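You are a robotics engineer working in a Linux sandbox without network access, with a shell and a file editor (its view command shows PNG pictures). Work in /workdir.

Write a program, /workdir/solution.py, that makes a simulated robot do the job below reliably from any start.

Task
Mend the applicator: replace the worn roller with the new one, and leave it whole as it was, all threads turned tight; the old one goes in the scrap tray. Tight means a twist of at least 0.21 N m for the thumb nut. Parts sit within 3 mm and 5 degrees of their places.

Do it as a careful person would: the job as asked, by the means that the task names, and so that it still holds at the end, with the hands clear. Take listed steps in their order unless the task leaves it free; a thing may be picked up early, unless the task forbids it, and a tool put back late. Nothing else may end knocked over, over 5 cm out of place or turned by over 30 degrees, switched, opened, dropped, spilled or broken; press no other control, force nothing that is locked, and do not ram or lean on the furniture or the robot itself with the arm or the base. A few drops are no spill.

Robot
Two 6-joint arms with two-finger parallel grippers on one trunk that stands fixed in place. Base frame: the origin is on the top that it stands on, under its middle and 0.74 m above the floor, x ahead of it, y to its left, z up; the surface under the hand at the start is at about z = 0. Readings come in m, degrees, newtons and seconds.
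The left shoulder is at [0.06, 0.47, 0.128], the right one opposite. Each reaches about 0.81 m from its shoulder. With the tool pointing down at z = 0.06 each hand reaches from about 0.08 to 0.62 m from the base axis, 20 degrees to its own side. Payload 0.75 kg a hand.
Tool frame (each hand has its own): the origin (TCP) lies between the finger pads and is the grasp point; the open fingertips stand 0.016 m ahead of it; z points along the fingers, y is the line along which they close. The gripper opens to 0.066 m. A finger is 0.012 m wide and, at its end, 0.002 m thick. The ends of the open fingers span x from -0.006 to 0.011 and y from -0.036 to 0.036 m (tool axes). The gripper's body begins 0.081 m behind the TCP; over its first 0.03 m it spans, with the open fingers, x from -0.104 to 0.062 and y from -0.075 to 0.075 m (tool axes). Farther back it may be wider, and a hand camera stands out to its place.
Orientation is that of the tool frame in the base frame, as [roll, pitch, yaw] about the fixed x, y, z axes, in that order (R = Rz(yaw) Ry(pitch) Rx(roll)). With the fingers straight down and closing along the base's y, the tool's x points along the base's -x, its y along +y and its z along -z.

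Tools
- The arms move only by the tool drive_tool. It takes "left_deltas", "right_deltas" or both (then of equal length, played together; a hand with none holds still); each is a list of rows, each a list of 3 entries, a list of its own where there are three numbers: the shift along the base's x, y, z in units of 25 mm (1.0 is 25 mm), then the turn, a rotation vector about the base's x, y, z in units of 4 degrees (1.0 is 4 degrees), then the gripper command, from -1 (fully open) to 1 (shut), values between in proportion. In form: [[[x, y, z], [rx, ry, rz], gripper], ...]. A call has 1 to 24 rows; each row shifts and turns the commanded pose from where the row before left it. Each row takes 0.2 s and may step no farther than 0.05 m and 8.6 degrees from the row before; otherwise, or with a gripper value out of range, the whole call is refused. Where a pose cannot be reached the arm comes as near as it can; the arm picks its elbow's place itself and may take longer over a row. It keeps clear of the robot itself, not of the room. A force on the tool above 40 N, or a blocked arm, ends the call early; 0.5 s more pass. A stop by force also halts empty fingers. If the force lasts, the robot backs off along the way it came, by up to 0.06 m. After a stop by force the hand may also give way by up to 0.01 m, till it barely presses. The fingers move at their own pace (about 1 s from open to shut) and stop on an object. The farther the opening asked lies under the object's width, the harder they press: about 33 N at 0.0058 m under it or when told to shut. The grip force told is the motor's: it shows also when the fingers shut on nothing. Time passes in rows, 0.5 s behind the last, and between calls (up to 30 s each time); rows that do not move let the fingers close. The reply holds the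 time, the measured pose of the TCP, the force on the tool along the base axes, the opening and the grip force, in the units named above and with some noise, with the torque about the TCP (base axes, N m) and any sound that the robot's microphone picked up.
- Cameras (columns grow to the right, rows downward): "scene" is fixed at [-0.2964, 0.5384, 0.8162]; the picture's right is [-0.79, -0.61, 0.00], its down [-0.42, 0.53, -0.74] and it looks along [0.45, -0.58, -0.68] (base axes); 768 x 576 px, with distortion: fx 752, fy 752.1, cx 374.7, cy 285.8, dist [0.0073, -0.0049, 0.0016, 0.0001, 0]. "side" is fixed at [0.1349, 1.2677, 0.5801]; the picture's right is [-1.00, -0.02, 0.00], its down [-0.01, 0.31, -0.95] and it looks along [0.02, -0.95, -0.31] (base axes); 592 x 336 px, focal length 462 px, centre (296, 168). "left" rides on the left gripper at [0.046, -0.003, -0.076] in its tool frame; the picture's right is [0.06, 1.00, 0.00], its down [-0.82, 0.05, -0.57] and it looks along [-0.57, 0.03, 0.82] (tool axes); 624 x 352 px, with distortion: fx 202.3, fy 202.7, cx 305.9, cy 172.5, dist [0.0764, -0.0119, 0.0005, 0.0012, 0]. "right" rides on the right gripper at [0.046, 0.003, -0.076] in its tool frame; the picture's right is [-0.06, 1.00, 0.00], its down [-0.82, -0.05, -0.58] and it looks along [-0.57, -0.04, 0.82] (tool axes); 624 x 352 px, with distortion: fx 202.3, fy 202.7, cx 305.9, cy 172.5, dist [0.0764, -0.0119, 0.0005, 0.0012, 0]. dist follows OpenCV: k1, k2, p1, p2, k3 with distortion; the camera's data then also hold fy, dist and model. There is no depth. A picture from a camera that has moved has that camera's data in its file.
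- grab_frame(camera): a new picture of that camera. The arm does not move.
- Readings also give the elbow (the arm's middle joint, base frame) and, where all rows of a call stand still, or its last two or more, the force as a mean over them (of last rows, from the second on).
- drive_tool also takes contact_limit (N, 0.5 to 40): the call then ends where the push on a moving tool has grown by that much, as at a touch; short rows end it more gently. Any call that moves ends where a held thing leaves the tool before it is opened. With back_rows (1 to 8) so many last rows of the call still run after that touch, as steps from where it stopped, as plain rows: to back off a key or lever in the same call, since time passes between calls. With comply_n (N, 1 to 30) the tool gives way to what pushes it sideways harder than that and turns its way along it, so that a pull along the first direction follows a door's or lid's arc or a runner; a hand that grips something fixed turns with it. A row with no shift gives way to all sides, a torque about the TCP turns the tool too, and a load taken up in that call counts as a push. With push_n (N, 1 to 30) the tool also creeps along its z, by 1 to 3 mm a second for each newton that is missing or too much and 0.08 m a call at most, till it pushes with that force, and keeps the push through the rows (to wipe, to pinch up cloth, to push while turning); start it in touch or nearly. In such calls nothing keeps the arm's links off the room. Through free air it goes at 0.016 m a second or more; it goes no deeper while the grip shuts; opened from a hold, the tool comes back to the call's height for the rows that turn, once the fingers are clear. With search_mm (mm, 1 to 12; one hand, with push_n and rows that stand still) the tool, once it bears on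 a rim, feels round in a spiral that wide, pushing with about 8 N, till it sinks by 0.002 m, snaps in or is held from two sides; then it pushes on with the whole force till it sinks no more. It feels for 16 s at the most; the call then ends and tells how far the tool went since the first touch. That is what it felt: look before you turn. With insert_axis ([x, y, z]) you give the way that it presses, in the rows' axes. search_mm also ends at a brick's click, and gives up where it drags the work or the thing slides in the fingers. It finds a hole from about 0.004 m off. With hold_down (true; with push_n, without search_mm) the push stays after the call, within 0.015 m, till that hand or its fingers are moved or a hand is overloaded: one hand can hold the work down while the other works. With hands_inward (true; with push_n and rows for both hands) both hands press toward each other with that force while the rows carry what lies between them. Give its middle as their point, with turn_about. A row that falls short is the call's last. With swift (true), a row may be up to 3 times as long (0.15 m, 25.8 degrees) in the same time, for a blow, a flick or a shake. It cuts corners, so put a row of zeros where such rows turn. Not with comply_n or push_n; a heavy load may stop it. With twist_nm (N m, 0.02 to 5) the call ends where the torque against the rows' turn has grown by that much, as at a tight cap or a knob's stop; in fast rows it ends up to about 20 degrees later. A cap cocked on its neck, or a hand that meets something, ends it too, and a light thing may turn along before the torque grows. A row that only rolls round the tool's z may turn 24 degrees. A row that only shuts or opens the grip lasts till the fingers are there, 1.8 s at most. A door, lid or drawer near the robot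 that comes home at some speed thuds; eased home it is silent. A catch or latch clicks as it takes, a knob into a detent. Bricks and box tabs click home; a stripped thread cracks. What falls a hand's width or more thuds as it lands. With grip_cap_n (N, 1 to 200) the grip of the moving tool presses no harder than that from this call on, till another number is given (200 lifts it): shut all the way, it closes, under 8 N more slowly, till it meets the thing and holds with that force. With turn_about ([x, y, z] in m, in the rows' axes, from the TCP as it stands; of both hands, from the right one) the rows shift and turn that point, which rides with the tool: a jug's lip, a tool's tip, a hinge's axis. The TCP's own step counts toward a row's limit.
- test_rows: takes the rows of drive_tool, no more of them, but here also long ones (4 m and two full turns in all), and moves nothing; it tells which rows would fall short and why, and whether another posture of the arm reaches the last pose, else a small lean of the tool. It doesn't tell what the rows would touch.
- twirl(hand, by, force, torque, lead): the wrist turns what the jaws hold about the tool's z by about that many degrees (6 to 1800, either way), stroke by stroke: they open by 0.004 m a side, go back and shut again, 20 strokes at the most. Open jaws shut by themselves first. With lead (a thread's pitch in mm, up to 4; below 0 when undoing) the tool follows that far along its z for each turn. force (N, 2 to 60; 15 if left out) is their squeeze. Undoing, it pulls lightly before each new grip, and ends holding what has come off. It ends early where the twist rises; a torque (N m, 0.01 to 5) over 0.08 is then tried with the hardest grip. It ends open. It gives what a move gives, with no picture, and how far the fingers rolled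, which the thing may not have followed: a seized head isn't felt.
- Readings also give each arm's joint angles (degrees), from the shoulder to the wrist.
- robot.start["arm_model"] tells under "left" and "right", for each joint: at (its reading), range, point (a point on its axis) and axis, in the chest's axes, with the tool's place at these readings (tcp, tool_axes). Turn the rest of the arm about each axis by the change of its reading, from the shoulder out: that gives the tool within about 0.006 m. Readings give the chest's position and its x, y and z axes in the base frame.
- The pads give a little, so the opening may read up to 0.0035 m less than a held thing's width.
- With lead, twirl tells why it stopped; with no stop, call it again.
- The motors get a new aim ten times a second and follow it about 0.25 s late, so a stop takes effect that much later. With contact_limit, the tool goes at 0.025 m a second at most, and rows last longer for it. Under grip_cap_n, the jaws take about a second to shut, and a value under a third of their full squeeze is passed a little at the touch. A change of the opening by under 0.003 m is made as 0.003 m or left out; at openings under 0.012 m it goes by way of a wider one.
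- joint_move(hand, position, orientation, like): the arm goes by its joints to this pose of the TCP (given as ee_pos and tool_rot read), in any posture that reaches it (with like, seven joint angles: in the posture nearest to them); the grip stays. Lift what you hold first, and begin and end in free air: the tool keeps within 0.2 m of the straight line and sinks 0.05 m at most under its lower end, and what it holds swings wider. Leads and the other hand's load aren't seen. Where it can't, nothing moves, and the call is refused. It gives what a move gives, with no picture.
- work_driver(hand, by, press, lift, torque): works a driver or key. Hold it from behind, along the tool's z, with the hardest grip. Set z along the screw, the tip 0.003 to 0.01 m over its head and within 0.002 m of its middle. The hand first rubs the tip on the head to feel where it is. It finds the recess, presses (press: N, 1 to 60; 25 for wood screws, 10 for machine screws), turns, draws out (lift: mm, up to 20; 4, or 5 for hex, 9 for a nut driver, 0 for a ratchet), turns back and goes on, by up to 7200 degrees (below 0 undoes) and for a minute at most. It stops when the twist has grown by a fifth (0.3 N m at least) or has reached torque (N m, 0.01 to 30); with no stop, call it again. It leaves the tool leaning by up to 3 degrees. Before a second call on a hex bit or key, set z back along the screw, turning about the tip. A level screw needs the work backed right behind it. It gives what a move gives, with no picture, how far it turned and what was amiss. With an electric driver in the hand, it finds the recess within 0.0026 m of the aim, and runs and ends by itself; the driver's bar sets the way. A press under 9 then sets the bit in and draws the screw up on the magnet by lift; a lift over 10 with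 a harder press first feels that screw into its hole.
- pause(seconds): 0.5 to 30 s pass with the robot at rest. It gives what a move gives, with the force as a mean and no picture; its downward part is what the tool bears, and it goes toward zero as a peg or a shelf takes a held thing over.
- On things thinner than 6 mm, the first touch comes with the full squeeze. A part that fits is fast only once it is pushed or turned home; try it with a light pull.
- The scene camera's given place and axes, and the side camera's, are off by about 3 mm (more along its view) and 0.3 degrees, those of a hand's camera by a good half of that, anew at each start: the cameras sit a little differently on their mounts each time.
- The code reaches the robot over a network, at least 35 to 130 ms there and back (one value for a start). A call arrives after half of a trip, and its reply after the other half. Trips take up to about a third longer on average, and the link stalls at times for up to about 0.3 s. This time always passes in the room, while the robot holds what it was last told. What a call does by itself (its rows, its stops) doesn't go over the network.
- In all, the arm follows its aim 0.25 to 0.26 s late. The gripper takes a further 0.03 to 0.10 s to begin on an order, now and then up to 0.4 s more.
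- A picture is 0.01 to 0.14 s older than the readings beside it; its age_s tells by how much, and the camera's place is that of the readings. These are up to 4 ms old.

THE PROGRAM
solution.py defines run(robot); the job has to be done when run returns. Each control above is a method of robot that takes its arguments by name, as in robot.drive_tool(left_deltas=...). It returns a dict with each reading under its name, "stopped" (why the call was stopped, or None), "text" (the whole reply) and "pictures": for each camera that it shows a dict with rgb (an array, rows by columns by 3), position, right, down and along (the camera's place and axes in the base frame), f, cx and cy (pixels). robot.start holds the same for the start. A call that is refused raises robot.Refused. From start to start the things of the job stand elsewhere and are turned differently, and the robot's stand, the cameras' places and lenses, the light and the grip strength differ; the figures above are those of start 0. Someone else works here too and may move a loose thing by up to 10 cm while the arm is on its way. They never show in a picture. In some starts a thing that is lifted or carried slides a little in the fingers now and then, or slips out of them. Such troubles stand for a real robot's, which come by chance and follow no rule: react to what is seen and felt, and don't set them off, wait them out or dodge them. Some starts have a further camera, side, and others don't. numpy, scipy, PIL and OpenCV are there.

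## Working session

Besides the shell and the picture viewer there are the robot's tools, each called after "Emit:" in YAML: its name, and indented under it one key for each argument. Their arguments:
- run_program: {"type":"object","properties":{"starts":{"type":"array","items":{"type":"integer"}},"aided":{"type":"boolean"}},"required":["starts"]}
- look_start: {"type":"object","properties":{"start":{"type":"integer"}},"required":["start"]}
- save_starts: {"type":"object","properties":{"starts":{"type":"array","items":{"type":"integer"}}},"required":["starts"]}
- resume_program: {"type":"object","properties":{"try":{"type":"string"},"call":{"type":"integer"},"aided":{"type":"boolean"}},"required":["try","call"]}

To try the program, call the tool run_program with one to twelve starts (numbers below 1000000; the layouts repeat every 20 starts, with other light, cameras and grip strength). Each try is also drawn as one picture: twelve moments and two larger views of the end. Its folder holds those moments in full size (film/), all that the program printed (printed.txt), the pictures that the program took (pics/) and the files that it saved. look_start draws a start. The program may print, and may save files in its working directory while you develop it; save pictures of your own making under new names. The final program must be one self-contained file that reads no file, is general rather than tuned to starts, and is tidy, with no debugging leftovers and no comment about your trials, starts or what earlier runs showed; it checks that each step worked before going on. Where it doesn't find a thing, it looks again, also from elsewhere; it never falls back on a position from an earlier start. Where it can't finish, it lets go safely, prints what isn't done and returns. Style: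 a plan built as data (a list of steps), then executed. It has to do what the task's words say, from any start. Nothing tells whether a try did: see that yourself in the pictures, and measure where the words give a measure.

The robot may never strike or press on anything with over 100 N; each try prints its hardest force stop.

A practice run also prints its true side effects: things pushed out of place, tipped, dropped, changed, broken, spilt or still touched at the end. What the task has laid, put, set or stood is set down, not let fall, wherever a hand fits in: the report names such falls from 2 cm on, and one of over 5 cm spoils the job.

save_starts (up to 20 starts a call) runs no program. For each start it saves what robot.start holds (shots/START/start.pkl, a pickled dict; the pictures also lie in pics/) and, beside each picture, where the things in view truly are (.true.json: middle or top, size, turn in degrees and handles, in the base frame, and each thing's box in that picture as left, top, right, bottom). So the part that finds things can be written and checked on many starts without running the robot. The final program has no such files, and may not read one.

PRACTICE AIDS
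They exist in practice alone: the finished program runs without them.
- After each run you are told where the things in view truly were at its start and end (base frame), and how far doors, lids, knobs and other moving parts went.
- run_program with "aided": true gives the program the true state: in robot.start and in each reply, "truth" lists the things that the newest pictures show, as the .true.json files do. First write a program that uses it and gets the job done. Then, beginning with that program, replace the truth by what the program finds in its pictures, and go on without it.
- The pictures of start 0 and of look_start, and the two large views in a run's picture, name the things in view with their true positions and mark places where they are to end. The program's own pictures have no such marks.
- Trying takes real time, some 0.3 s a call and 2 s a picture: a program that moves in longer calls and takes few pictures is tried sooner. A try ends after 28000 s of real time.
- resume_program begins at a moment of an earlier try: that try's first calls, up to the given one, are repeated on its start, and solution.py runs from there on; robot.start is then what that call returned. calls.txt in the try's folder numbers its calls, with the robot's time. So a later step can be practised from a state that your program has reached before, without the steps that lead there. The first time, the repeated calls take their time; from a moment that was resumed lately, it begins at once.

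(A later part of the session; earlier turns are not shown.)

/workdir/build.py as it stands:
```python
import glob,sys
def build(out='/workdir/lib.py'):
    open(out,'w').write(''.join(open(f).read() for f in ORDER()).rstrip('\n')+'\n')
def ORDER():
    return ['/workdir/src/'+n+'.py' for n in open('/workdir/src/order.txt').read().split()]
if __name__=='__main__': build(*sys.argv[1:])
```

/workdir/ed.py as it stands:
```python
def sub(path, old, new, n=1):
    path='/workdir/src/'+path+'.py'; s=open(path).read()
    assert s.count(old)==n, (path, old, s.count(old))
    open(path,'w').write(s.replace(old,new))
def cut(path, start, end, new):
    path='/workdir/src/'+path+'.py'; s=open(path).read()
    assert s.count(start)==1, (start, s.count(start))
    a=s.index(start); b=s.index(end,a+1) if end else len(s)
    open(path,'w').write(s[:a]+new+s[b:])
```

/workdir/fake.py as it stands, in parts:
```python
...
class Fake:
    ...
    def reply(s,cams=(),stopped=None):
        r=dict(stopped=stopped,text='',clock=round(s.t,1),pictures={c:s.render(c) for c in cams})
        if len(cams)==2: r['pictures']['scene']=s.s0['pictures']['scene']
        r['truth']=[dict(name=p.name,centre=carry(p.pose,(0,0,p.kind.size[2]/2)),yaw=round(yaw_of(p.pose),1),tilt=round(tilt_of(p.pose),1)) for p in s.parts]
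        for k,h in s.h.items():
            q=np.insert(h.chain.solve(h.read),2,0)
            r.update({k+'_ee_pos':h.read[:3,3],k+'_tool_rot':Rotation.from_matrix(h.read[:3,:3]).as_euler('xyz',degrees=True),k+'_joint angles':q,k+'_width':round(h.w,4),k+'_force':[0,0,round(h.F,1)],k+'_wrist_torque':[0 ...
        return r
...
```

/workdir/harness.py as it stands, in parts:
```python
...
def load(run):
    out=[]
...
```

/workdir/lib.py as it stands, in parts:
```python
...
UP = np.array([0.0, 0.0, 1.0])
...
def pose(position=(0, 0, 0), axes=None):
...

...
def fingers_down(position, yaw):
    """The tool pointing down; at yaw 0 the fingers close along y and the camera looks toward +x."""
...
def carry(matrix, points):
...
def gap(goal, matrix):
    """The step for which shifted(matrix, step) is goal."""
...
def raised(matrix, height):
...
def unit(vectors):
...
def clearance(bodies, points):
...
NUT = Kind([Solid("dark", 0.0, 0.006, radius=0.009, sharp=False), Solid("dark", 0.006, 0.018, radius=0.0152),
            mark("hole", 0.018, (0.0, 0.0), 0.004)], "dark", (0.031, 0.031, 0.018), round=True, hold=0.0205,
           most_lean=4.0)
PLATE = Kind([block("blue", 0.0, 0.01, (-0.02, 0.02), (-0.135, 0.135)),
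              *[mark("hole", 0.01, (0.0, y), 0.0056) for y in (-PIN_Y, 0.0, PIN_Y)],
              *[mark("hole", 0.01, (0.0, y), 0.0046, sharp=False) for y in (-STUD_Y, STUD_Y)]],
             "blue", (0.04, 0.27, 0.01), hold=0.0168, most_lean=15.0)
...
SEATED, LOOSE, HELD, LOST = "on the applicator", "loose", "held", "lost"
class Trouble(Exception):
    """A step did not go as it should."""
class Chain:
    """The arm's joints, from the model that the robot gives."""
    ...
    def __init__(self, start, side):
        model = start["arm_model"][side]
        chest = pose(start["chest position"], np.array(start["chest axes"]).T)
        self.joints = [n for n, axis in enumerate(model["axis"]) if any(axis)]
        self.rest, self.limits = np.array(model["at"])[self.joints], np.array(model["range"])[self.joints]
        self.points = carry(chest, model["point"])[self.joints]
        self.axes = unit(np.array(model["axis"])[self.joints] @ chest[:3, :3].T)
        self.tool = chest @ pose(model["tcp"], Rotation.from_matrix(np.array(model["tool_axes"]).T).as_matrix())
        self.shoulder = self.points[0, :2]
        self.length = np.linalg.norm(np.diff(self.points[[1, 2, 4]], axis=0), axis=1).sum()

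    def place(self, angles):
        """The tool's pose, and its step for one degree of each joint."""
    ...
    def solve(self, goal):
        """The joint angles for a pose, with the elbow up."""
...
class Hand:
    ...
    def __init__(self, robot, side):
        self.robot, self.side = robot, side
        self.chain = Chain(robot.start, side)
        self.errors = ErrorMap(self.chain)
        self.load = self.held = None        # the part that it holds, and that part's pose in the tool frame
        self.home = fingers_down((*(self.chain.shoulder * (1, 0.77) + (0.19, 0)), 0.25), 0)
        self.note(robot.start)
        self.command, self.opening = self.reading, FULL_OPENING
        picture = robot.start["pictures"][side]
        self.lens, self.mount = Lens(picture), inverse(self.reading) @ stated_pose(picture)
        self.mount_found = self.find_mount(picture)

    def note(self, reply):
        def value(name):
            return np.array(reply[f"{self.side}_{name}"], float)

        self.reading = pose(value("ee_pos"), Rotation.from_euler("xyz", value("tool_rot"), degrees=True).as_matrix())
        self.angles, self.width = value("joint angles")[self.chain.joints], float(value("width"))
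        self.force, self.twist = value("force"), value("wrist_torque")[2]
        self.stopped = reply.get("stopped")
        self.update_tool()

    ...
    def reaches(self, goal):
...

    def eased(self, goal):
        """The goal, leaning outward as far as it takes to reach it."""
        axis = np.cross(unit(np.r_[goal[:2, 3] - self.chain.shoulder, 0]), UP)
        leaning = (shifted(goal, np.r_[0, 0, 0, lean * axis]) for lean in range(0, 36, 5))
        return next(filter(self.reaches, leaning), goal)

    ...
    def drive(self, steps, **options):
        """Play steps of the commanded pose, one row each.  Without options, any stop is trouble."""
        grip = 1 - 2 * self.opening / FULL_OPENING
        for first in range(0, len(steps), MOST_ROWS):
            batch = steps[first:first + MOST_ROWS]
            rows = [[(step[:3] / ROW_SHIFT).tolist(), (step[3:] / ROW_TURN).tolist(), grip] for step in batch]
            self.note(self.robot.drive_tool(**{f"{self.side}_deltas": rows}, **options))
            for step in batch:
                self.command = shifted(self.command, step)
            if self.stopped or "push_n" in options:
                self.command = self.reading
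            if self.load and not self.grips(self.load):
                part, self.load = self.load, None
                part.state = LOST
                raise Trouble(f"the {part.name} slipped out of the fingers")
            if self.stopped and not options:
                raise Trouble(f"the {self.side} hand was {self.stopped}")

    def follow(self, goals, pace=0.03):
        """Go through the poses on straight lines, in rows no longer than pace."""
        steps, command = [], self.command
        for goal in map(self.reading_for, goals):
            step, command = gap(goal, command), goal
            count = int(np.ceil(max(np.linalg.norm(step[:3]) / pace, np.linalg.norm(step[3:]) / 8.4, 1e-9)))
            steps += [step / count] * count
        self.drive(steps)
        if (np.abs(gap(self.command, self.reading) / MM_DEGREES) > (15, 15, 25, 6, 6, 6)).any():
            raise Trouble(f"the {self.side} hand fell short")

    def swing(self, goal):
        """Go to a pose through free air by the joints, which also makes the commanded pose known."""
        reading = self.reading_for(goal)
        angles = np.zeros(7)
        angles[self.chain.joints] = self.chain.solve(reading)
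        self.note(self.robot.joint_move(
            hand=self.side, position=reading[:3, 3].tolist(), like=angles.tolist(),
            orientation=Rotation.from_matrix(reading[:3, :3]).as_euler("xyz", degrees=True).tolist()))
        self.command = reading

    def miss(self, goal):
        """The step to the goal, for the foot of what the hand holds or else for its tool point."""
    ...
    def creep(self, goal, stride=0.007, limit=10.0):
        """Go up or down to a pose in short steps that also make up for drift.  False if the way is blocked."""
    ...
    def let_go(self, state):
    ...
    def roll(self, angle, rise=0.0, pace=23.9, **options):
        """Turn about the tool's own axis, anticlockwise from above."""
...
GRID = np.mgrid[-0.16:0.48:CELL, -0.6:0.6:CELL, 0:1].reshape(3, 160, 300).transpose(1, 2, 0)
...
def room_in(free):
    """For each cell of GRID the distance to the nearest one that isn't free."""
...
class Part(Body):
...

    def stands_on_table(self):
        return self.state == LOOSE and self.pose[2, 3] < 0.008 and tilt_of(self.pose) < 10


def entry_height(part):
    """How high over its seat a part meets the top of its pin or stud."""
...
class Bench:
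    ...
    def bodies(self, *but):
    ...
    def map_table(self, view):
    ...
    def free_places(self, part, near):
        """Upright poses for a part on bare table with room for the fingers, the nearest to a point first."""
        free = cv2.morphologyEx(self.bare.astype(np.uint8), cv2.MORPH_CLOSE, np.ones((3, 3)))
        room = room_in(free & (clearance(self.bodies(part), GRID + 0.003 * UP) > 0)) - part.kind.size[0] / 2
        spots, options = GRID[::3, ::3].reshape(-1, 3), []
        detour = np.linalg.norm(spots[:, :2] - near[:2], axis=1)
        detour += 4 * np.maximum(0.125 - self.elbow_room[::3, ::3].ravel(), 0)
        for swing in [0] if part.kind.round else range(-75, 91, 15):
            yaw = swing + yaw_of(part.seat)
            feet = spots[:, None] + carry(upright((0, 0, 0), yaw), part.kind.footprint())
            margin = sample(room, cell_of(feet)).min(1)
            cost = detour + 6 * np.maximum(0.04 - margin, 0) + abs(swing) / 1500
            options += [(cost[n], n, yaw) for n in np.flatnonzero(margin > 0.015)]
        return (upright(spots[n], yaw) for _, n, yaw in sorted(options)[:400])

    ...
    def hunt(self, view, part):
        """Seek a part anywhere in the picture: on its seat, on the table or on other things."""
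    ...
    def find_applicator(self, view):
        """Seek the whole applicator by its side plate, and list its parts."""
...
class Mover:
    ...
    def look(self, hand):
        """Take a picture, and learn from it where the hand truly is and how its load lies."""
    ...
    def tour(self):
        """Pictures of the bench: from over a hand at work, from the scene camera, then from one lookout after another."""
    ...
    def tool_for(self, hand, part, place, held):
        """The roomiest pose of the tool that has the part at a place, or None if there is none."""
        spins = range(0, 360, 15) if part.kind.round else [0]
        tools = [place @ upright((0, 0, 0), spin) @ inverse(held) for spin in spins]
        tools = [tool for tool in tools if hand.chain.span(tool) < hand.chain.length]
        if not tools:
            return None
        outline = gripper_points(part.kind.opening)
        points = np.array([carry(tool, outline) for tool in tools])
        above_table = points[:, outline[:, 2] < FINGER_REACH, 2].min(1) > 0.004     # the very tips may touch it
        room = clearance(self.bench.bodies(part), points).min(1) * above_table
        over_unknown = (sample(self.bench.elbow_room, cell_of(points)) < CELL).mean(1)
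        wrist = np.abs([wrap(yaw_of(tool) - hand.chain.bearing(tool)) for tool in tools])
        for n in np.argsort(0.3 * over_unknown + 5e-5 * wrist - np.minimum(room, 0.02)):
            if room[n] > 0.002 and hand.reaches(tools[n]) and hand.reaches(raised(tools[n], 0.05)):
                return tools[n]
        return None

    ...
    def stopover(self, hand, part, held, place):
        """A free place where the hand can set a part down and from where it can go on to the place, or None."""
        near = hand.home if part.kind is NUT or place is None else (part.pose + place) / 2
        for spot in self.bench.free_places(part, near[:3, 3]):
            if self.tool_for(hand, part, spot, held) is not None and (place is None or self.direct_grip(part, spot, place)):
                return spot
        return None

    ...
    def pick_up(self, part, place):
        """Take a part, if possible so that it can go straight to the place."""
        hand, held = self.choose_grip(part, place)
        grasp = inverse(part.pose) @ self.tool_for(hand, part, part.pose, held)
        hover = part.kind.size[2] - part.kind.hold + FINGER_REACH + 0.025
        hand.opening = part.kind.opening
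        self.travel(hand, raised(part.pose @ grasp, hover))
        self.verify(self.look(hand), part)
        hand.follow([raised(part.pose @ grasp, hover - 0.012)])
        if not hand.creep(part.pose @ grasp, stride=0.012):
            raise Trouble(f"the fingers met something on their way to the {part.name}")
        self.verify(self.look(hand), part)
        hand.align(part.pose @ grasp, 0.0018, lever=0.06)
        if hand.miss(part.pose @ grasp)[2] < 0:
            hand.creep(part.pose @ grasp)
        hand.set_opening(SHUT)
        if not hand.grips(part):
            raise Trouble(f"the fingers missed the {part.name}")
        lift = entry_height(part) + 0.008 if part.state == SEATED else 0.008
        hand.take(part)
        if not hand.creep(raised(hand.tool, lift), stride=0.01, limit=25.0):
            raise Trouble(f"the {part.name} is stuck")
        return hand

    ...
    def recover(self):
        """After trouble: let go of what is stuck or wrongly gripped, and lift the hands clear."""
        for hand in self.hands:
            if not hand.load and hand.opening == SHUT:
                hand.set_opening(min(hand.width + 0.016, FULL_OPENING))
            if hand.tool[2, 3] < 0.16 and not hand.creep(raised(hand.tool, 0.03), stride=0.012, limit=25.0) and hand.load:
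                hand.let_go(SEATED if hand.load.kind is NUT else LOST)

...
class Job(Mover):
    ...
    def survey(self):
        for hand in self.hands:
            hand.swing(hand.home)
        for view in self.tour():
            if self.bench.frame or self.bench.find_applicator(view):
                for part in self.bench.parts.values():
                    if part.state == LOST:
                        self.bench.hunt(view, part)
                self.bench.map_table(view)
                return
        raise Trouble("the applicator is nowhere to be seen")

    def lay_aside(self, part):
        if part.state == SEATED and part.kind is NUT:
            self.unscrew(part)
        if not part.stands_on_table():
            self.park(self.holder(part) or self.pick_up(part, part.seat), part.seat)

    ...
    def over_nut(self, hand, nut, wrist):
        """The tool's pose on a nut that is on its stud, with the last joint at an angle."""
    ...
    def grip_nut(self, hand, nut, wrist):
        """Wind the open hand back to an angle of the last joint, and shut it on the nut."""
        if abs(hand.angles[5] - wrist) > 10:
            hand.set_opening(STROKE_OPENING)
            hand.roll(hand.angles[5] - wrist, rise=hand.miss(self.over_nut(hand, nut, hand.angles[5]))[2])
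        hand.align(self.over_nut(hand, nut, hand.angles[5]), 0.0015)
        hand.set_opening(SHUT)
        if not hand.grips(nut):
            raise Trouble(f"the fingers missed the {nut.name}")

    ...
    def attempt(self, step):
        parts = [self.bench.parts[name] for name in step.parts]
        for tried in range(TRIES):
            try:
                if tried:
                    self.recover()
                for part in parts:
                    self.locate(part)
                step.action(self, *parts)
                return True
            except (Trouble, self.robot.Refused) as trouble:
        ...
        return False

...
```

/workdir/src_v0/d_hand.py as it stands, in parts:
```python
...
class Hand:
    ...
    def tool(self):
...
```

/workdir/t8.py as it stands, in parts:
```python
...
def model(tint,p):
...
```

```bash
cd /workdir && python3 - <<'E'
from ed import *
# 1 mirrored arm
cut('d_hand','''        self.rest, self.limits = np.array(model["at"])''','''        self.tool = chest @''','''        axes = unit(np.array(model["axis"])[self.joints] @ chest[:3, :3].T)
        self.signs = np.r_[np.sign(axes[0, 2]), 1, 1, 1, 1, -np.sign(axes[5, 2])]     # so that both arms count alike
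        self.rest = np.array(model["at"])[self.joints] * self.signs
        self.limits = np.sort(np.array(model["range"])[self.joints] * self.signs[:, None])
        self.points, self.axes = carry(chest, model["point"])[self.joints], axes * self.signs[:, None]
''')
sub('d_hand','''value("joint angles")[self.chain.joints], float(value("width"))''','''value("joint angles")[self.chain.joints] * self.chain.signs, float(value("width"))''')
sub('d_hand','''angles[self.chain.joints] = self.chain.solve(reading)''','''angles[self.chain.joints] = self.chain.solve(reading) * self.chain.signs''')
# 2 out of reach
sub('d_hand','''        self.stopped = reply.get("stopped")
''','''        self.stopped, self.out_of_reach = reply.get("stopped"), "out of reach" in reply.get("text", "")
''')
sub('d_hand','''            if self.stopped or "push_n" in options:''','''            if self.stopped or self.out_of_reach or "push_n" in options:''')
sub('d_hand','''                raise Trouble(f"the {self.side} hand was {self.stopped}")
''','''                raise Trouble(f"the {self.side} hand was {self.stopped}")
            if self.out_of_reach:
                self.back_out("can't reach its goal")

    def back_out(self, why):
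        """Give up the move, and note the pose so that the next try takes another."""
        self.dead_ends = self.dead_ends[-2:] + [self.tool]
        raise Trouble(f"the {self.side} hand {why}")
''')
sub('d_hand','''(15, 15, 25, 6, 6, 6)).any():
            raise Trouble(f"the {self.side} hand fell short")''','''(20, 20, 40, 7, 7, 7)).any():
            self.back_out("fell short")''')
sub('d_hand','''        self.home = fingers_down''','''        self.dead_ends = []
        self.home = fingers_down''')
# 3 room
sub('d_hand','''    def eased(self, goal):''','''    def can_work_at(self, goal):
        """Whether the hand can come down to a pose, with the arm clear of its own base and of the trunk."""
        shoulder = self.chain.shoulder
        run = goal[:2, 3] - shoulder
        past_trunk = shoulder + run * np.clip(-shoulder @ run / (run @ run), 0, 1)
        tried = any(np.hypot(*step[:2]) < 0.04 and abs(step[5]) < 25 for step in (gap(goal, end) for end in self.dead_ends))
        return (np.linalg.norm(run) > 0.19 and np.linalg.norm(past_trunk) > 0.055 and not tried
                and self.reaches(goal) and self.reaches(raised(goal, 0.05)))

    def eased(self, goal):''')
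sub('f_moves','''hand.reaches(tools[n]) and hand.reaches(raised(tools[n], 0.05)):''','''hand.can_work_at(tools[n]):''')
sub('f_moves','''            raise Trouble(f"the fingers met something on their way to the {part.name}")''','''            hand.back_out(f"met something on its way to the {part.name}")''')
# 4 recover
cut('f_moves','''            if hand.tool[2, 3] < 0.16 and not hand.creep''',None,'''            if hand.tool[2, 3] < 0.16 and not hand.creep(hand.eased(raised(hand.tool, 0.03)), stride=0.012, limit=25.0):
                if hand.load and hand.load.is_on_pin():
                    hand.let_go(SEATED if hand.load.kind is NUT else LOST)
''')
sub('e_bench','''    def stands_on_table(self):''','''    def is_on_pin(self):
        step = gap(self.pose, self.seat)
        return np.hypot(*step[:2]) < 0.006 and step[2] < entry_height(self) + 0.003

    def stands_on_table(self):''')
# 5 parking
sub('e_bench','''        room = room_in(free & (clearance(self.bodies(part), GRID + 0.003 * UP) > 0)) - part.kind.size[0] / 2
''','''        for height in (0.003, 0.012):
            free &= clearance(self.bodies(part), GRID + height * UP) > 0
        room = room_in(free) - part.kind.size[0] / 2
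''')
sub('e_bench','''            cost = detour + 6 * np.maximum(0.04 - margin, 0) + abs(swing) / 1500
''','''            beyond = np.maximum(feet[..., 0].max(1) - self.frame.pose[0, 3] - 0.13, 0)
            cost = detour + 6 * np.maximum(0.04 - margin, 0) + 5 * beyond + abs(swing) / 1500
''')
sub('f_moves','''        near = hand.home if part.kind is NUT or place is None else (part.pose + place) / 2
''','''        near = (part.pose + (hand.home if place is None or part.kind in (NUT, PLATE) else place)) / 2
''')
cut('g_job','''        for view in self.tour():
            if self.bench.frame or''','''    def lay_aside''','''        view = next((view for view in self.tour() if self.bench.frame or self.bench.find_applicator(view)), None)
        if view is None:
            raise Trouble("the applicator is nowhere to be seen")
        self.bench.map_table(view)
        for view in [view] + [self.look(hand) for hand in self.hands]:
            for part in self.bench.parts.values():
                if part.state == LOST:
                    self.bench.hunt(view, part)

''')
sub('g_job','''        parts = [self.bench.parts[name] for name in step.parts]
''','''        parts = [self.bench.parts[name] for name in step.parts]
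        for hand in self.hands:
            hand.dead_ends = []
''')
# 6 tilt
sub('g_job','''            hand.roll(hand.angles[5] - wrist, rise=''','''            lean = hand.miss(self.over_nut(hand, nut, hand.angles[5])) * (0, 0, 0, 1, 1, 0)
            if np.linalg.norm(lean) > 1.5:
                hand.drive([0.8 * lean])
            hand.roll(hand.angles[5] - wrist, rise=''')
s=open('fake.py').read()
s=s.replace("q=np.insert(h.chain.solve(h.read),2,0)","q=np.insert(h.chain.solve(h.read)*h.chain.signs,2,0)")
open('fake.py','w').write(s)
E
grep -n "free = cv2" -A3 src/e_bench.py; python3 build.py && python3 - <<'E'
import pickle,numpy as np
from lib import *
s=pickle.load(open('shots/0/start.pkl','rb'))
for side in('left','right'):
    c=Chain(s,side); print(c.signs,c.rest.round(),c.axes.round(2).tolist())
    for y in (-100,0,100): print(c.solve(fingers_down((.2,.2*np.sign(c.shoulder[1]),.19),y)).round())
E
```

```text
84:        free = cv2.morphologyEx(self.bare.astype(np.uint8), cv2.MORPH_CLOSE, np.ones((3, 3)))
85-        for height in (0.003, 0.012):
86-            free &= clearance(self.bodies(part), GRID + height * UP) > 0
87-        room = room_in(free) - part.kind.size[0] / 2
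[-1.  1.  1.  1.  1. -1.] [ 0. -4. 90.  0. 95.  0.] [[-0.0, -0.0, 1.0], [-0.0, 1.0, 0.0], [-0.0, 1.0, 0.0], [-1.0, -0.0, -0.07], [-0.0, 1.0, -0.0], [-0.01, -0.0, -1.0]]
[-63. -10. 108.  -0.  82.  37.]
[-63. -10. 108.   0.  82. -63.]
[ -63.  -10.  108.    0.   82. -163.]
[1. 1. 1. 1. 1. 1.] [39. -2. 87. -0. 96. 38.] [[0.0, 0.0, 1.0], [-0.62, 0.78, 0.0], [-0.62, 0.78, 0.0], [0.78, 0.62, 0.09], [-0.62, 0.78, -0.0], [-0.01, -0.01, -1.0]]
[ 63. -10. 108.   0.  82. 163.]
[ 63. -10. 108.   0.  82.  63.]
[ 63. -10. 108.  -0.  82. -37.]
```

```bash
cd /workdir && (python3 fake.py 6 > /tmp/o6 2>&1 & python3 fake.py 15 > /tmp/o15 2>&1; wait); cat /tmp/o6 /tmp/o15; grep -h "bare\|===" /tmp/f6/log.txt /tmp/f15/log.txt | cut -c1-100
```

```text
[358 514] DONE cpu 124
!! FAKE touch fixed right [130. -35. 110.] -13
!! FAKE touch fixed right [130. -35. 110.] -12
!! FAKE touch fixed right [130. -35. 111.] -12
!! FAKE touch fixed right [130. -35. 111.] -13
!! FAKE touch fixed right [130. -35. 111.] -13
!! FAKE touch fixed right [130. -35. 112.] -12
!! FAKE touch fixed right [130. -35. 112.] -12
!! FAKE touch fixed right [130. -35. 112.] -13
!! FAKE touch fixed right [130. -35. 112.] -13
!! FAKE touch fixed right [130. -35. 113.] -12
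!! FAKE touch fixed right [130. -35. 113.] -12
!! FAKE touch fixed right [130. -35. 113.] -13
!! FAKE touch fixed right [130. -35. 114.] -13
!! FAKE touch fixed right [130. -35. 114.] -12
!! FAKE touch fixed right [130. -35. 114.] -12
!! FAKE touch fixed right [130. -35. 114.] -13
!! FAKE touch fixed right [130. -35. 115.] -13
!! FAKE touch fixed right [130. -35. 115.] -12
!! FAKE touch fixed right [130. -35. 115.] -12
!! FAKE touch fixed right [130. -35. 115.] -13
!! FAKE touch fixed right [130. -35. 116.] -13
!! FAKE touch fixed right [130. -35. 116.] -12
!! FAKE touch fixed right [130. -35. 116.] -12
!! FAKE touch fixed right [130. -35. 116.] -13
!! FAKE touch fixed right [130. -35. 117.] -13
!! FAKE touch fixed right [130. -35. 117.] -12
!! FAKE touch fixed right [130. -35. 118.] -12
!! FAKE touch fixed right [130. -35. 118.] -13
!! FAKE touch fixed right [130. -35. 117.] -13
!! FAKE touch fixed right [130. -35. 116.] -12
!! FAKE touch fixed right [130. -35. 116.] -12
!! FAKE touch fixed right [130. -35. 116.] -13
!! FAKE touch fixed right [130. -35. 115.] -13
!! FAKE touch fixed right [130. -35. 115.] -12
!! FAKE touch fixed right [130. -35. 115.] -12
!! FAKE touch fixed right [130. -35. 115.] -13
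!! FAKE touch fixed right [130. -35. 114.] -13
!! FAKE touch fixed right [130. -35. 114.] -12
!! FAKE touch fixed right [130. -35. 114.] -12
!! FAKE touch fixed right [130. -35. 114.] -13
!! FAKE touch fixed right [130. -35. 113.] -13
!! FAKE touch fixed right [130. -35. 113.] -12
!! FAKE touch fixed right [130. -35. 113.] -12
!! FAKE touch fixed right [130. -35. 112.] -13
!! FAKE touch fixed right [130. -35. 112.] -13
!! FAKE touch fixed right [130. -35. 112.] -12
!! FAKE touch fixed right [130. -35. 111.] -15
!! FAKE touch fixed right [130. -35. 111.] -9
!! FAKE touch fixed right [130. -35. 110.] -13
!! FAKE touch fixed right [130. -35. 110.] -12
!! FAKE touch fixed right [130. -35. 110.] -15
!! FAKE touch fixed right [130. -35. 110.] -9
[361 520] DONE cpu 127
[0 0] === 0 find the applicator (cpu 0)
[5 6] === 1 unscrew the first thumb nut and lay it aside (cpu 12)
[50 92]   bare True [ 236. -384.    0.] 105
[60 101] === 2 unscrew the second thumb nut and lay it aside (cpu 22)
[104 184]   bare True [  32. -276.    0.] -150
[114 192] === 3 lift the side plate off and lay it aside (cpu 35)
[127 205]   bare True [ -16. -204.   -0.] -30
[137 214] === 4 make sure which roller is the worn one (cpu 43)
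[139 217] === 5 put the worn roller in the scrap tray (cpu 45)
[158 234]   bare True [152.  72.   0.] 15
[192 270] === 6 slide the new roller onto the free pin (cpu 65)
[222 297] === 7 put the side plate back (cpu 79)
[246 319] === 8 screw the first thumb nut on tight (cpu 92)
[301 416] === 9 screw the second thumb nut on tight (cpu 106)
[356 510] === 10 take the hands clear and check the result (cpu 122)
[0 0] === 0 find the applicator (cpu 0)
[5 6] === 1 unscrew the first thumb nut and lay it aside (cpu 12)
[50 91]   bare True [ 224. -372.    0.] 150
[60 99] === 2 unscrew the second thumb nut and lay it aside (cpu 23)
[105 184]   bare True [  32. -204.    0.] -150
[115 193] === 3 lift the side plate off and lay it aside (cpu 37)
[128 205]   bare True [ -40. -228.    0.] 0
[138 214] === 4 make sure which roller is the worn one (cpu 45)
[140 216] === 5 put the worn roller in the scrap tray (cpu 47)
[159 234]   bare True [200.  84.   0.] 15
[193 270] === 6 slide the new roller onto the free pin (cpu 70)
[226 306] === 7 put the side plate back (cpu 82)
[250 327] === 8 screw the first thumb nut on tight (cpu 96)
[305 422] === 9 screw the second thumb nut on tight (cpu 110)
[359 516] === 10 take the hands clear and check the result (cpu 125)
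```

Emit:
run_program:
  starts: [0,1,5,6,9,15,11,12,13,14,16,17]
  aided: true

```text
start 0: the program ran to its end; ended at 679 s after 491 calls; force stops 0; side effects: none; picture: runs/013_start0/film.png
truly, at the start (base frame, m): side plate middle [0.18, -0.15, 0.083], turned -90.0 degrees; roller middle [0.18, -0.09, 0.047], turned -90.0 degrees; brass guide middle [0.18, -0.15, 0.047], turned -90.0 degrees; roller middle [0.332, 0.112, 0.028], turned 179.0 degrees; thumb nut middle [0.18, -0.035, 0.097], turned -90.0 degrees; thumb nut middle [0.18, -0.265, 0.097], turned -90.0 degrees; worn roller middle [0.18, -0.21, 0.047], turned -90.0 degrees; scrap tray top [0.2, 0.215, 0.004], turned -90.0 degrees; taped stock carton middle [0.53, 0.36, 0.05], turned -92.0 degrees; leaflet middle [0.507, -0.101, 0.133], turned -82.0 degrees; scrap tray middle [0.2, 0.215, 0.018], turned -90.0 degrees
truly, at the end (base frame, m): side plate middle [0.18, -0.15, 0.083], turned -90.0 degrees; roller middle [0.18, -0.09, 0.047], turned -90.0 degrees; brass guide middle [0.18, -0.15, 0.047], turned -90.0 degrees; roller middle [0.18, -0.21, 0.047], turned 163.0 degrees; thumb nut middle [0.18, -0.035, 0.097], turned 11.0 degrees; thumb nut middle [0.18, -0.265, 0.097], turned 40.0 degrees; worn roller middle [0.2, 0.214, 0.032], turned -30.0 degrees; scrap tray top [0.2, 0.214, 0.004], turned -90.0 degrees; scrap tray middle [0.2, 0.214, 0.018], turned -90.0 degrees; taped stock carton middle [0.53, 0.36, 0.05], turned -92.0 degrees; leaflet middle [0.507, -0.101, 0.133], turned -82.0 degrees
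[491 679] DONE cpu 55

start 1: the program ran to its end; ended at 425 s after 326 calls; force stops 0; side effects: none; picture: runs/013_start1/film.png
truly, at the start (base frame, m): side plate middle [0.18, -0.15, 0.083], turned -90.0 degrees; roller middle [0.18, -0.09, 0.047], turned -90.0 degrees; brass guide middle [0.18, -0.15, 0.047], turned -90.0 degrees; roller middle [0.069, -0.233, 0.028], turned 70.0 degrees; thumb nut middle [0.18, -0.035, 0.097], turned -90.0 degrees; thumb nut middle [0.18, -0.265, 0.097], turned -90.0 degrees; worn roller middle [0.18, -0.21, 0.047], turned -90.0 degrees; scrap tray top [0.24, 0.128, 0.004], turned 109.0 degrees; taped stock carton middle [0.53, 0.36, 0.05], turned -92.0 degrees; leaflet middle [0.482, -0.044, 0.133], turned -96.0 degrees; scrap tray middle [0.24, 0.128, 0.018], turned 109.0 degrees
truly, at the end (base frame, m): side plate middle [0.062, -0.131, 0.011], turned -115.0 degrees; roller middle [0.18, -0.09, 0.047], turned -90.0 degrees; brass guide middle [0.18, -0.15, 0.047], turned -90.0 degrees; roller middle [0.18, -0.21, 0.047], turned 55.0 degrees; thumb nut middle [-0.082, -0.06, 0.009], turned 177.0 degrees; thumb nut middle [0.264, -0.365, 0.009], turned 179.0 degrees; worn roller middle [0.239, 0.128, 0.032], turned 19.0 degrees; scrap tray top [0.24, 0.128, 0.004], turned 109.0 degrees; scrap tray middle [0.24, 0.128, 0.018], turned 109.0 degrees; taped stock carton middle [0.53, 0.36, 0.05], turned -92.0 degrees; leaflet middle [0.482, -0.044, 0.133], turned -96.0 degrees
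[318 412] !! stopped in row 9 (right hand): the held thing left the tool; the commanded pose is now the measured one ['heard: thud
[318 414] T: put the side plate back: the side plate slipped out of the fingers
[325 418] T: put the side plate back: no hand can get at the side plate
[325 418] T: put the side plate back: no hand can get at the side plate
[325 418] T: put the side plate back: no hand can get at the side plate
[325 418] T: put the side plate back: no hand can get at the side plate
[325 418] T: put the side plate back: no hand can get at the side plate
[325 418] T: put the side plate back: no hand can get at the side plate
[325 418] T: put the side plate back: no hand can get at the side plate
[325 418] GAVE UP

start 5: the program ran to its end; ended at 700 s after 550 calls; force stops 0; side effects: none; picture: runs/013_start5/film.png
truly, at the start (base frame, m): side plate middle [0.18, -0.15, 0.083], turned -90.0 degrees; roller middle [0.18, -0.09, 0.047], turned -90.0 degrees; brass guide middle [0.18, -0.15, 0.047], turned -90.0 degrees; roller middle [0.078, -0.25, 0.028], turned -67.0 degrees; thumb nut middle [0.18, -0.035, 0.097], turned -90.0 degrees; thumb nut middle [0.18, -0.265, 0.097], turned -90.0 degrees; worn roller middle [0.18, -0.21, 0.047], turned -90.0 degrees; scrap tray top [0.2, 0.215, 0.004], turned -90.0 degrees; leaflet middle [0.477, -0.075, 0.133], turned -83.0 degrees; scrap tray middle [0.2, 0.215, 0.018], turned -90.0 degrees
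truly, at the end (base frame, m): side plate middle [0.181, -0.15, 0.083], turned -90.0 degrees; roller middle [0.18, -0.09, 0.047], turned -90.0 degrees; brass guide middle [0.18, -0.15, 0.047], turned -90.0 degrees; roller middle [0.18, -0.21, 0.047], turned -76.0 degrees; thumb nut middle [0.18, -0.035, 0.097], turned -55.0 degrees; thumb nut middle [0.18, -0.265, 0.097], turned 69.0 degrees; worn roller middle [0.198, 0.216, 0.032], turned -30.0 degrees; scrap tray top [0.2, 0.215, 0.004], turned -90.0 degrees; scrap tray middle [0.2, 0.215, 0.018], turned -90.0 degrees; taped stock carton middle [0.53, 0.36, 0.05], turned -92.0 degrees; leaflet middle [0.477, -0.075, 0.133], turned -83.0 degrees
[210 294] T: put the worn roller in the scrap tray: the left hand met something on its way to the worn roller
[217 300] T: put the worn roller in the scrap tray: the worn roller is not where it was
[550 700] DONE cpu 58

start 6: the program ran to its end; ended at 631 s after 434 calls; force stops 0; side effects: none; picture: runs/013_start6/film.png
truly, at the start (base frame, m): side plate middle [0.18, -0.15, 0.083], turned -90.0 degrees; roller middle [0.18, -0.09, 0.047], turned -90.0 degrees; brass guide middle [0.18, -0.15, 0.047], turned -90.0 degrees; roller middle [0.083, -0.213, 0.028], turned 70.0 degrees; thumb nut middle [0.18, -0.035, 0.097], turned -90.0 degrees; thumb nut middle [0.18, -0.265, 0.097], turned -90.0 degrees; worn roller middle [0.18, -0.21, 0.047], turned -90.0 degrees; scrap tray top [0.2, 0.215, 0.004], turned -90.0 degrees; taped stock carton middle [0.53, 0.36, 0.05], turned -92.0 degrees; leaflet middle [0.53, -0.178, 0.133], turned -77.0 degrees; scrap tray middle [0.2, 0.215, 0.018], turned -90.0 degrees
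truly, at the end (base frame, m): side plate middle [0.18, -0.15, 0.083], turned -90.0 degrees; roller middle [0.18, -0.09, 0.047], turned -90.0 degrees; brass guide middle [0.18, -0.15, 0.047], turned -90.0 degrees; roller middle [0.18, -0.21, 0.047], turned 42.0 degrees; thumb nut middle [0.18, -0.035, 0.097], turned 11.0 degrees; thumb nut middle [0.18, -0.265, 0.097], turned 101.0 degrees; worn roller middle [0.199, 0.217, 0.032], turned -165.0 degrees; scrap tray top [0.2, 0.215, 0.004], turned -90.0 degrees; scrap tray middle [0.2, 0.215, 0.018], turned -90.0 degrees; taped stock carton middle [0.53, 0.36, 0.05], turned -92.0 degrees; leaflet middle [0.53, -0.178, 0.133], turned -77.0 degrees; taped stock carton middle [0.53, -0.66, 0.065], turned -88.0 degrees
[434 631] DONE cpu 45

start 9: the program ran to its end; ended at 578 s after 401 calls; force stops 0; side effects: none; picture: runs/013_start9/film.png
truly, at the start (base frame, m): side plate middle [0.18, -0.15, 0.083], turned -90.0 degrees; roller middle [0.18, -0.09, 0.047], turned -90.0 degrees; brass guide middle [0.18, -0.15, 0.047], turned -90.0 degrees; roller middle [0.265, 0.058, 0.028], turned 141.0 degrees; thumb nut middle [0.18, -0.035, 0.097], turned -90.0 degrees; thumb nut middle [0.18, -0.265, 0.097], turned -90.0 degrees; worn roller middle [0.18, -0.21, 0.047], turned -90.0 degrees; scrap tray top [0.182, 0.184, 0.004], turned 12.0 degrees; scrap tray middle [0.182, 0.184, 0.018], turned 12.0 degrees; leaflet middle [0.485, -0.157, 0.133], turned -74.0 degrees; taped stock carton middle [0.53, -0.66, 0.065], turned -88.0 degrees
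truly, at the end (base frame, m): side plate middle [0.18, -0.151, 0.083], turned -90.0 degrees; roller middle [0.18, -0.09, 0.047], turned -90.0 degrees; brass guide middle [0.18, -0.15, 0.047], turned -90.0 degrees; roller middle [0.18, -0.21, 0.047], turned 126.0 degrees; thumb nut middle [0.18, -0.035, 0.097], turned 102.0 degrees; thumb nut middle [0.18, -0.265, 0.097], turned 71.0 degrees; worn roller middle [0.183, 0.183, 0.032], turned 163.0 degrees; scrap tray top [0.182, 0.183, 0.004], turned 12.0 degrees; scrap tray middle [0.182, 0.183, 0.018], turned 12.0 degrees; leaflet middle [0.485, -0.157, 0.133], turned -74.0 degrees; taped stock carton middle [0.53, 0.36, 0.05], turned -92.0 degrees; taped stock carton middle [0.53, -0.66, 0.065], turned -88.0 degrees
[401 578] DONE cpu 41

start 15: the program ran to its end; ended at 617 s after 424 calls; force stops 0; side effects: none; picture: runs/013_start15/film.png
truly, at the start (base frame, m): side plate middle [0.13, -0.15, 0.083], turned -90.0 degrees; roller middle [0.13, -0.09, 0.047], turned -90.0 degrees; brass guide middle [0.13, -0.15, 0.047], turned -90.0 degrees; roller middle [0.067, 0.078, 0.028], turned -110.0 degrees; thumb nut middle [0.13, -0.035, 0.097], turned -90.0 degrees; thumb nut middle [0.13, -0.265, 0.097], turned -90.0 degrees; worn roller middle [0.13, -0.21, 0.047], turned -90.0 degrees; scrap tray top [0.15, 0.215, 0.004], turned -90.0 degrees; taped stock carton middle [0.48, 0.36, 0.05], turned -92.0 degrees; leaflet middle [0.448, -0.144, 0.133], turned -76.0 degrees; taped stock carton middle [0.48, -0.66, 0.065], turned -88.0 degrees; scrap tray middle [0.15, 0.215, 0.018], turned -90.0 degrees
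truly, at the end (base frame, m): side plate middle [0.13, -0.149, 0.083], turned -90.0 degrees; roller middle [0.13, -0.09, 0.047], turned -90.0 degrees; brass guide middle [0.13, -0.15, 0.047], turned -90.0 degrees; roller middle [0.13, -0.21, 0.047], turned -125.0 degrees; thumb nut middle [0.13, -0.035, 0.097], turned -60.0 degrees; thumb nut middle [0.13, -0.265, 0.097], turned 20.0 degrees; worn roller middle [0.15, 0.215, 0.032], turned 0.0 degrees; scrap tray top [0.15, 0.215, 0.004], turned -90.0 degrees; scrap tray middle [0.15, 0.215, 0.018], turned -90.0 degrees; taped stock carton middle [0.48, 0.36, 0.05], turned -92.0 degrees; leaflet middle [0.448, -0.144, 0.133], turned -76.0 degrees; taped stock carton middle [0.48, -0.66, 0.065], turned -88.0 degrees
[214 316] T: slide the new roller onto the free pin: the new roller is not where it was
[424 617] DONE cpu 43

start 11: the program ran to its end; ended at 569 s after 392 calls; force stops 0; side effects: none; picture: runs/013_start11/film.png
truly, at the start (base frame, m): side plate middle [0.18, -0.15, 0.083], turned -90.0 degrees; roller middle [0.18, -0.09, 0.047], turned -90.0 degrees; brass guide middle [0.18, -0.15, 0.047], turned -90.0 degrees; roller middle [0.105, 0.049, 0.028], turned -158.0 degrees; thumb nut middle [0.18, -0.035, 0.097], turned -90.0 degrees; thumb nut middle [0.18, -0.265, 0.097], turned -90.0 degrees; worn roller middle [0.18, -0.21, 0.047], turned -90.0 degrees; scrap tray top [0.2, 0.215, 0.004], turned -90.0 degrees; leaflet middle [0.477, -0.137, 0.133], turned -82.0 degrees; scrap tray middle [0.2, 0.215, 0.018], turned -90.0 degrees; taped stock carton middle [0.53, -0.66, 0.065], turned -88.0 degrees
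truly, at the end (base frame, m): side plate middle [0.18, -0.15, 0.083], turned -90.0 degrees; roller middle [0.18, -0.09, 0.047], turned -90.0 degrees; brass guide middle [0.18, -0.15, 0.047], turned -90.0 degrees; roller middle [0.18, -0.21, 0.047], turned 158.0 degrees; thumb nut middle [0.18, -0.035, 0.097], turned 29.0 degrees; thumb nut middle [0.18, -0.265, 0.097], turned 12.0 degrees; worn roller middle [0.2, 0.216, 0.032], turned 0.0 degrees; scrap tray top [0.2, 0.214, 0.004], turned -90.0 degrees; scrap tray middle [0.2, 0.214, 0.018], turned -90.0 degrees; taped stock carton middle [0.53, 0.36, 0.05], turned -92.0 degrees; leaflet middle [0.477, -0.137, 0.133], turned -82.0 degrees
[392 569] DONE cpu 40

start 12: the program ran to its end; ended at 637 s after 466 calls; force stops 0; side effects: none; picture: runs/013_start12/film.png
truly, at the start (base frame, m): side plate middle [0.18, -0.15, 0.083], turned -90.0 degrees; roller middle [0.18, -0.09, 0.047], turned -90.0 degrees; brass guide middle [0.18, -0.15, 0.047], turned -90.0 degrees; roller middle [0.286, 0.1, 0.028], turned -118.0 degrees; thumb nut middle [0.18, -0.035, 0.097], turned -90.0 degrees; thumb nut middle [0.18, -0.265, 0.097], turned -90.0 degrees; worn roller middle [0.18, -0.21, 0.047], turned -90.0 degrees; scrap tray top [0.2, 0.215, 0.004], turned -90.0 degrees; leaflet middle [0.489, -0.177, 0.133], turned -76.0 degrees; scrap tray middle [0.2, 0.215, 0.018], turned -90.0 degrees
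truly, at the end (base frame, m): side plate middle [0.18, -0.15, 0.083], turned -90.0 degrees; roller middle [0.18, -0.09, 0.047], turned -90.0 degrees; brass guide middle [0.18, -0.15, 0.047], turned -90.0 degrees; roller middle [0.18, -0.21, 0.047], turned -148.0 degrees; thumb nut middle [0.18, -0.035, 0.097], turned 43.0 degrees; thumb nut middle [0.18, -0.265, 0.097], turned -81.0 degrees; worn roller middle [0.199, 0.214, 0.032], turned -31.0 degrees; scrap tray top [0.2, 0.215, 0.004], turned -90.0 degrees; scrap tray middle [0.2, 0.215, 0.018], turned -90.0 degrees; leaflet middle [0.489, -0.177, 0.133], turned -76.0 degrees; taped stock carton middle [0.53, 0.36, 0.05], turned -92.0 degrees; taped stock carton middle [0.53, -0.66, 0.065], turned -88.0 degrees
[466 637] DONE cpu 44

start 13: the program ran to its end; ended at 615 s after 425 calls; force stops 0; side effects: none; picture: runs/013_start13/film.png
truly, at the start (base frame, m): side plate middle [0.18, -0.15, 0.083], turned -90.0 degrees; roller middle [0.18, -0.09, 0.047], turned -90.0 degrees; brass guide middle [0.18, -0.15, 0.047], turned -90.0 degrees; roller middle [0.104, 0.036, 0.028], turned -18.0 degrees; thumb nut middle [0.18, -0.035, 0.097], turned -90.0 degrees; thumb nut middle [0.18, -0.265, 0.097], turned -90.0 degrees; worn roller middle [0.18, -0.21, 0.047], turned -90.0 degrees; scrap tray top [0.159, 0.152, 0.004], turned -94.0 degrees; scrap tray middle [0.159, 0.152, 0.018], turned -94.0 degrees; leaflet middle [0.521, -0.162, 0.133], turned -84.0 degrees; taped stock carton middle [0.53, -0.66, 0.065], turned -88.0 degrees
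truly, at the end (base frame, m): side plate middle [0.181, -0.15, 0.083], turned -90.0 degrees; roller middle [0.18, -0.09, 0.047], turned -90.0 degrees; brass guide middle [0.18, -0.15, 0.047], turned -90.0 degrees; roller middle [0.18, -0.21, 0.047], turned 13.0 degrees; thumb nut middle [0.18, -0.035, 0.097], turned 11.0 degrees; thumb nut middle [0.18, -0.265, 0.097], turned 62.0 degrees; worn roller middle [0.16, 0.153, 0.032], turned -139.0 degrees; scrap tray top [0.159, 0.152, 0.004], turned -94.0 degrees; scrap tray middle [0.159, 0.152, 0.018], turned -94.0 degrees; taped stock carton middle [0.53, 0.36, 0.05], turned -92.0 degrees; leaflet middle [0.521, -0.162, 0.133], turned -84.0 degrees
[425 615] DONE cpu 48

start 14: the program ran to its end; ended at 603 s after 414 calls; force stops 0; side effects: none; picture: runs/013_start14/film.png
truly, at the start (base frame, m): side plate middle [0.18, -0.15, 0.083], turned -90.0 degrees; roller middle [0.18, -0.09, 0.047], turned -90.0 degrees; brass guide middle [0.18, -0.15, 0.047], turned -90.0 degrees; roller middle [0.104, -0.183, 0.028], turned -30.0 degrees; thumb nut middle [0.18, -0.035, 0.097], turned -90.0 degrees; thumb nut middle [0.18, -0.265, 0.097], turned -90.0 degrees; worn roller middle [0.18, -0.21, 0.047], turned -90.0 degrees; scrap tray top [0.166, 0.163, 0.004], turned -90.0 degrees; taped stock carton middle [0.53, 0.36, 0.05], turned -92.0 degrees; leaflet middle [0.479, -0.094, 0.133], turned -83.0 degrees
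truly, at the end (base frame, m): side plate middle [0.18, -0.151, 0.083], turned -90.0 degrees; roller middle [0.18, -0.09, 0.047], turned -90.0 degrees; brass guide middle [0.18, -0.15, 0.047], turned -90.0 degrees; roller middle [0.18, -0.21, 0.047], turned 30.0 degrees; thumb nut middle [0.18, -0.035, 0.097], turned 69.0 degrees; thumb nut middle [0.18, -0.265, 0.097], turned 129.0 degrees; worn roller middle [0.165, 0.163, 0.032], turned 15.0 degrees; scrap tray top [0.166, 0.163, 0.004], turned -90.0 degrees; scrap tray middle [0.166, 0.163, 0.018], turned -90.0 degrees; taped stock carton middle [0.53, 0.36, 0.05], turned -92.0 degrees; leaflet middle [0.479, -0.094, 0.133], turned -83.0 degrees
[414 603] DONE cpu 43

start 16: the program ran to its end; ended at 308 s after 215 calls; force stops 1, the hardest at 58 N; side effects: wj roller worn was dropped, not set down; picture: runs/013_start16/film.png
truly, at the start (base frame, m): side plate middle [0.18, -0.15, 0.083], turned -90.0 degrees; roller middle [0.18, -0.09, 0.047], turned -90.0 degrees; brass guide middle [0.18, -0.15, 0.047], turned -90.0 degrees; roller middle [0.074, -0.242, 0.028], turned 127.0 degrees; thumb nut middle [0.18, -0.035, 0.097], turned -90.0 degrees; thumb nut middle [0.18, -0.265, 0.097], turned -90.0 degrees; worn roller middle [0.18, -0.21, 0.047], turned -90.0 degrees; scrap tray top [0.212, 0.127, 0.004], turned 88.0 degrees; scrap tray middle [0.212, 0.127, 0.018], turned 88.0 degrees; leaflet middle [0.495, -0.137, 0.133], turned -81.0 degrees
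truly, at the end (base frame, m): side plate middle [0.259, -0.478, 0.005], turned -45.0 degrees; roller middle [0.18, -0.09, 0.047], turned -90.0 degrees; brass guide middle [0.18, -0.15, 0.047], turned -90.0 degrees; roller middle [0.074, -0.242, 0.028], turned 127.0 degrees; thumb nut middle [0.298, -0.429, 0.009], turned 157.0 degrees; thumb nut middle [0.26, -0.37, 0.009], turned -157.0 degrees; worn roller middle [0.062, -0.188, 0.021], turned -64.0 degrees; scrap tray top [0.212, 0.127, 0.004], turned 88.0 degrees; scrap tray middle [0.212, 0.127, 0.018], turned 88.0 degrees; taped stock carton middle [0.53, 0.36, 0.05], turned -92.0 degrees; leaflet middle [0.495, -0.137, 0.133], turned -81.0 degrees; taped stock carton middle [0.53, -0.66, 0.065], turned -88.0 degrees
[155 230] !! stopped in row 1 (right hand): the force on the tool passed its limit at 58 N (the readings are from after the stop);
[155 230] T: lift the side plate off and lay it aside: the right hand was stopped in row 1 (right hand): the force on the tool pas
[207 289] !! stopped in row 7 (left hand): the held thing left the tool; the commanded pose is now the measured one []
[207 291] T: put the worn roller in the scrap tray: the worn roller slipped out of the fingers
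[213 295] T: put the worn roller in the scrap tray: no hand can get at the worn roller
[213 295] T: put the worn roller in the scrap tray: no hand can get at the worn roller
[213 295] T: put the worn roller in the scrap tray: no hand can get at the worn roller
[213 295] T: put the worn roller in the scrap tray: no hand can get at the worn roller
[213 295] T: put the worn roller in the scrap tray: no hand can get at the worn roller
[213 295] T: put the worn roller in the scrap tray: no hand can get at the worn roller
[213 295] T: put the worn roller in the scrap tray: no hand can get at the worn roller
[213 295] GAVE UP

start 17: the program ran to its end; ended at 660 s after 494 calls; force stops 0; side effects: none; picture: runs/013_start17/film.png
truly, at the start (base frame, m): side plate middle [0.18, -0.15, 0.083], turned -90.0 degrees; roller middle [0.18, -0.09, 0.047], turned -90.0 degrees; brass guide middle [0.18, -0.15, 0.047], turned -90.0 degrees; roller middle [0.233, 0.087, 0.028], turned 25.0 degrees; thumb nut middle [0.18, -0.035, 0.097], turned -90.0 degrees; thumb nut middle [0.18, -0.265, 0.097], turned -90.0 degrees; worn roller middle [0.18, -0.21, 0.047], turned -90.0 degrees; scrap tray top [0.2, 0.215, 0.004], turned -90.0 degrees; leaflet middle [0.479, -0.043, 0.133], turned -71.0 degrees; scrap tray middle [0.2, 0.215, 0.018], turned -90.0 degrees
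truly, at the end (base frame, m): side plate middle [0.18, -0.15, 0.083], turned -90.0 degrees; roller middle [0.18, -0.09, 0.047], turned -90.0 degrees; brass guide middle [0.18, -0.15, 0.047], turned -90.0 degrees; roller middle [0.179, -0.21, 0.047], turned 128.0 degrees; thumb nut middle [0.18, -0.035, 0.097], turned -125.0 degrees; thumb nut middle [0.18, -0.265, 0.097], turned 6.0 degrees; worn roller middle [0.199, 0.214, 0.032], turned -7.0 degrees; scrap tray top [0.2, 0.215, 0.004], turned -90.0 degrees; scrap tray middle [0.2, 0.215, 0.018], turned -90.0 degrees; taped stock carton middle [0.53, 0.36, 0.05], turned -92.0 degrees; leaflet middle [0.479, -0.043, 0.133], turned -71.0 degrees; taped stock carton middle [0.53, -0.66, 0.065], turned -88.0 degrees
[494 660] DONE cpu 51
```

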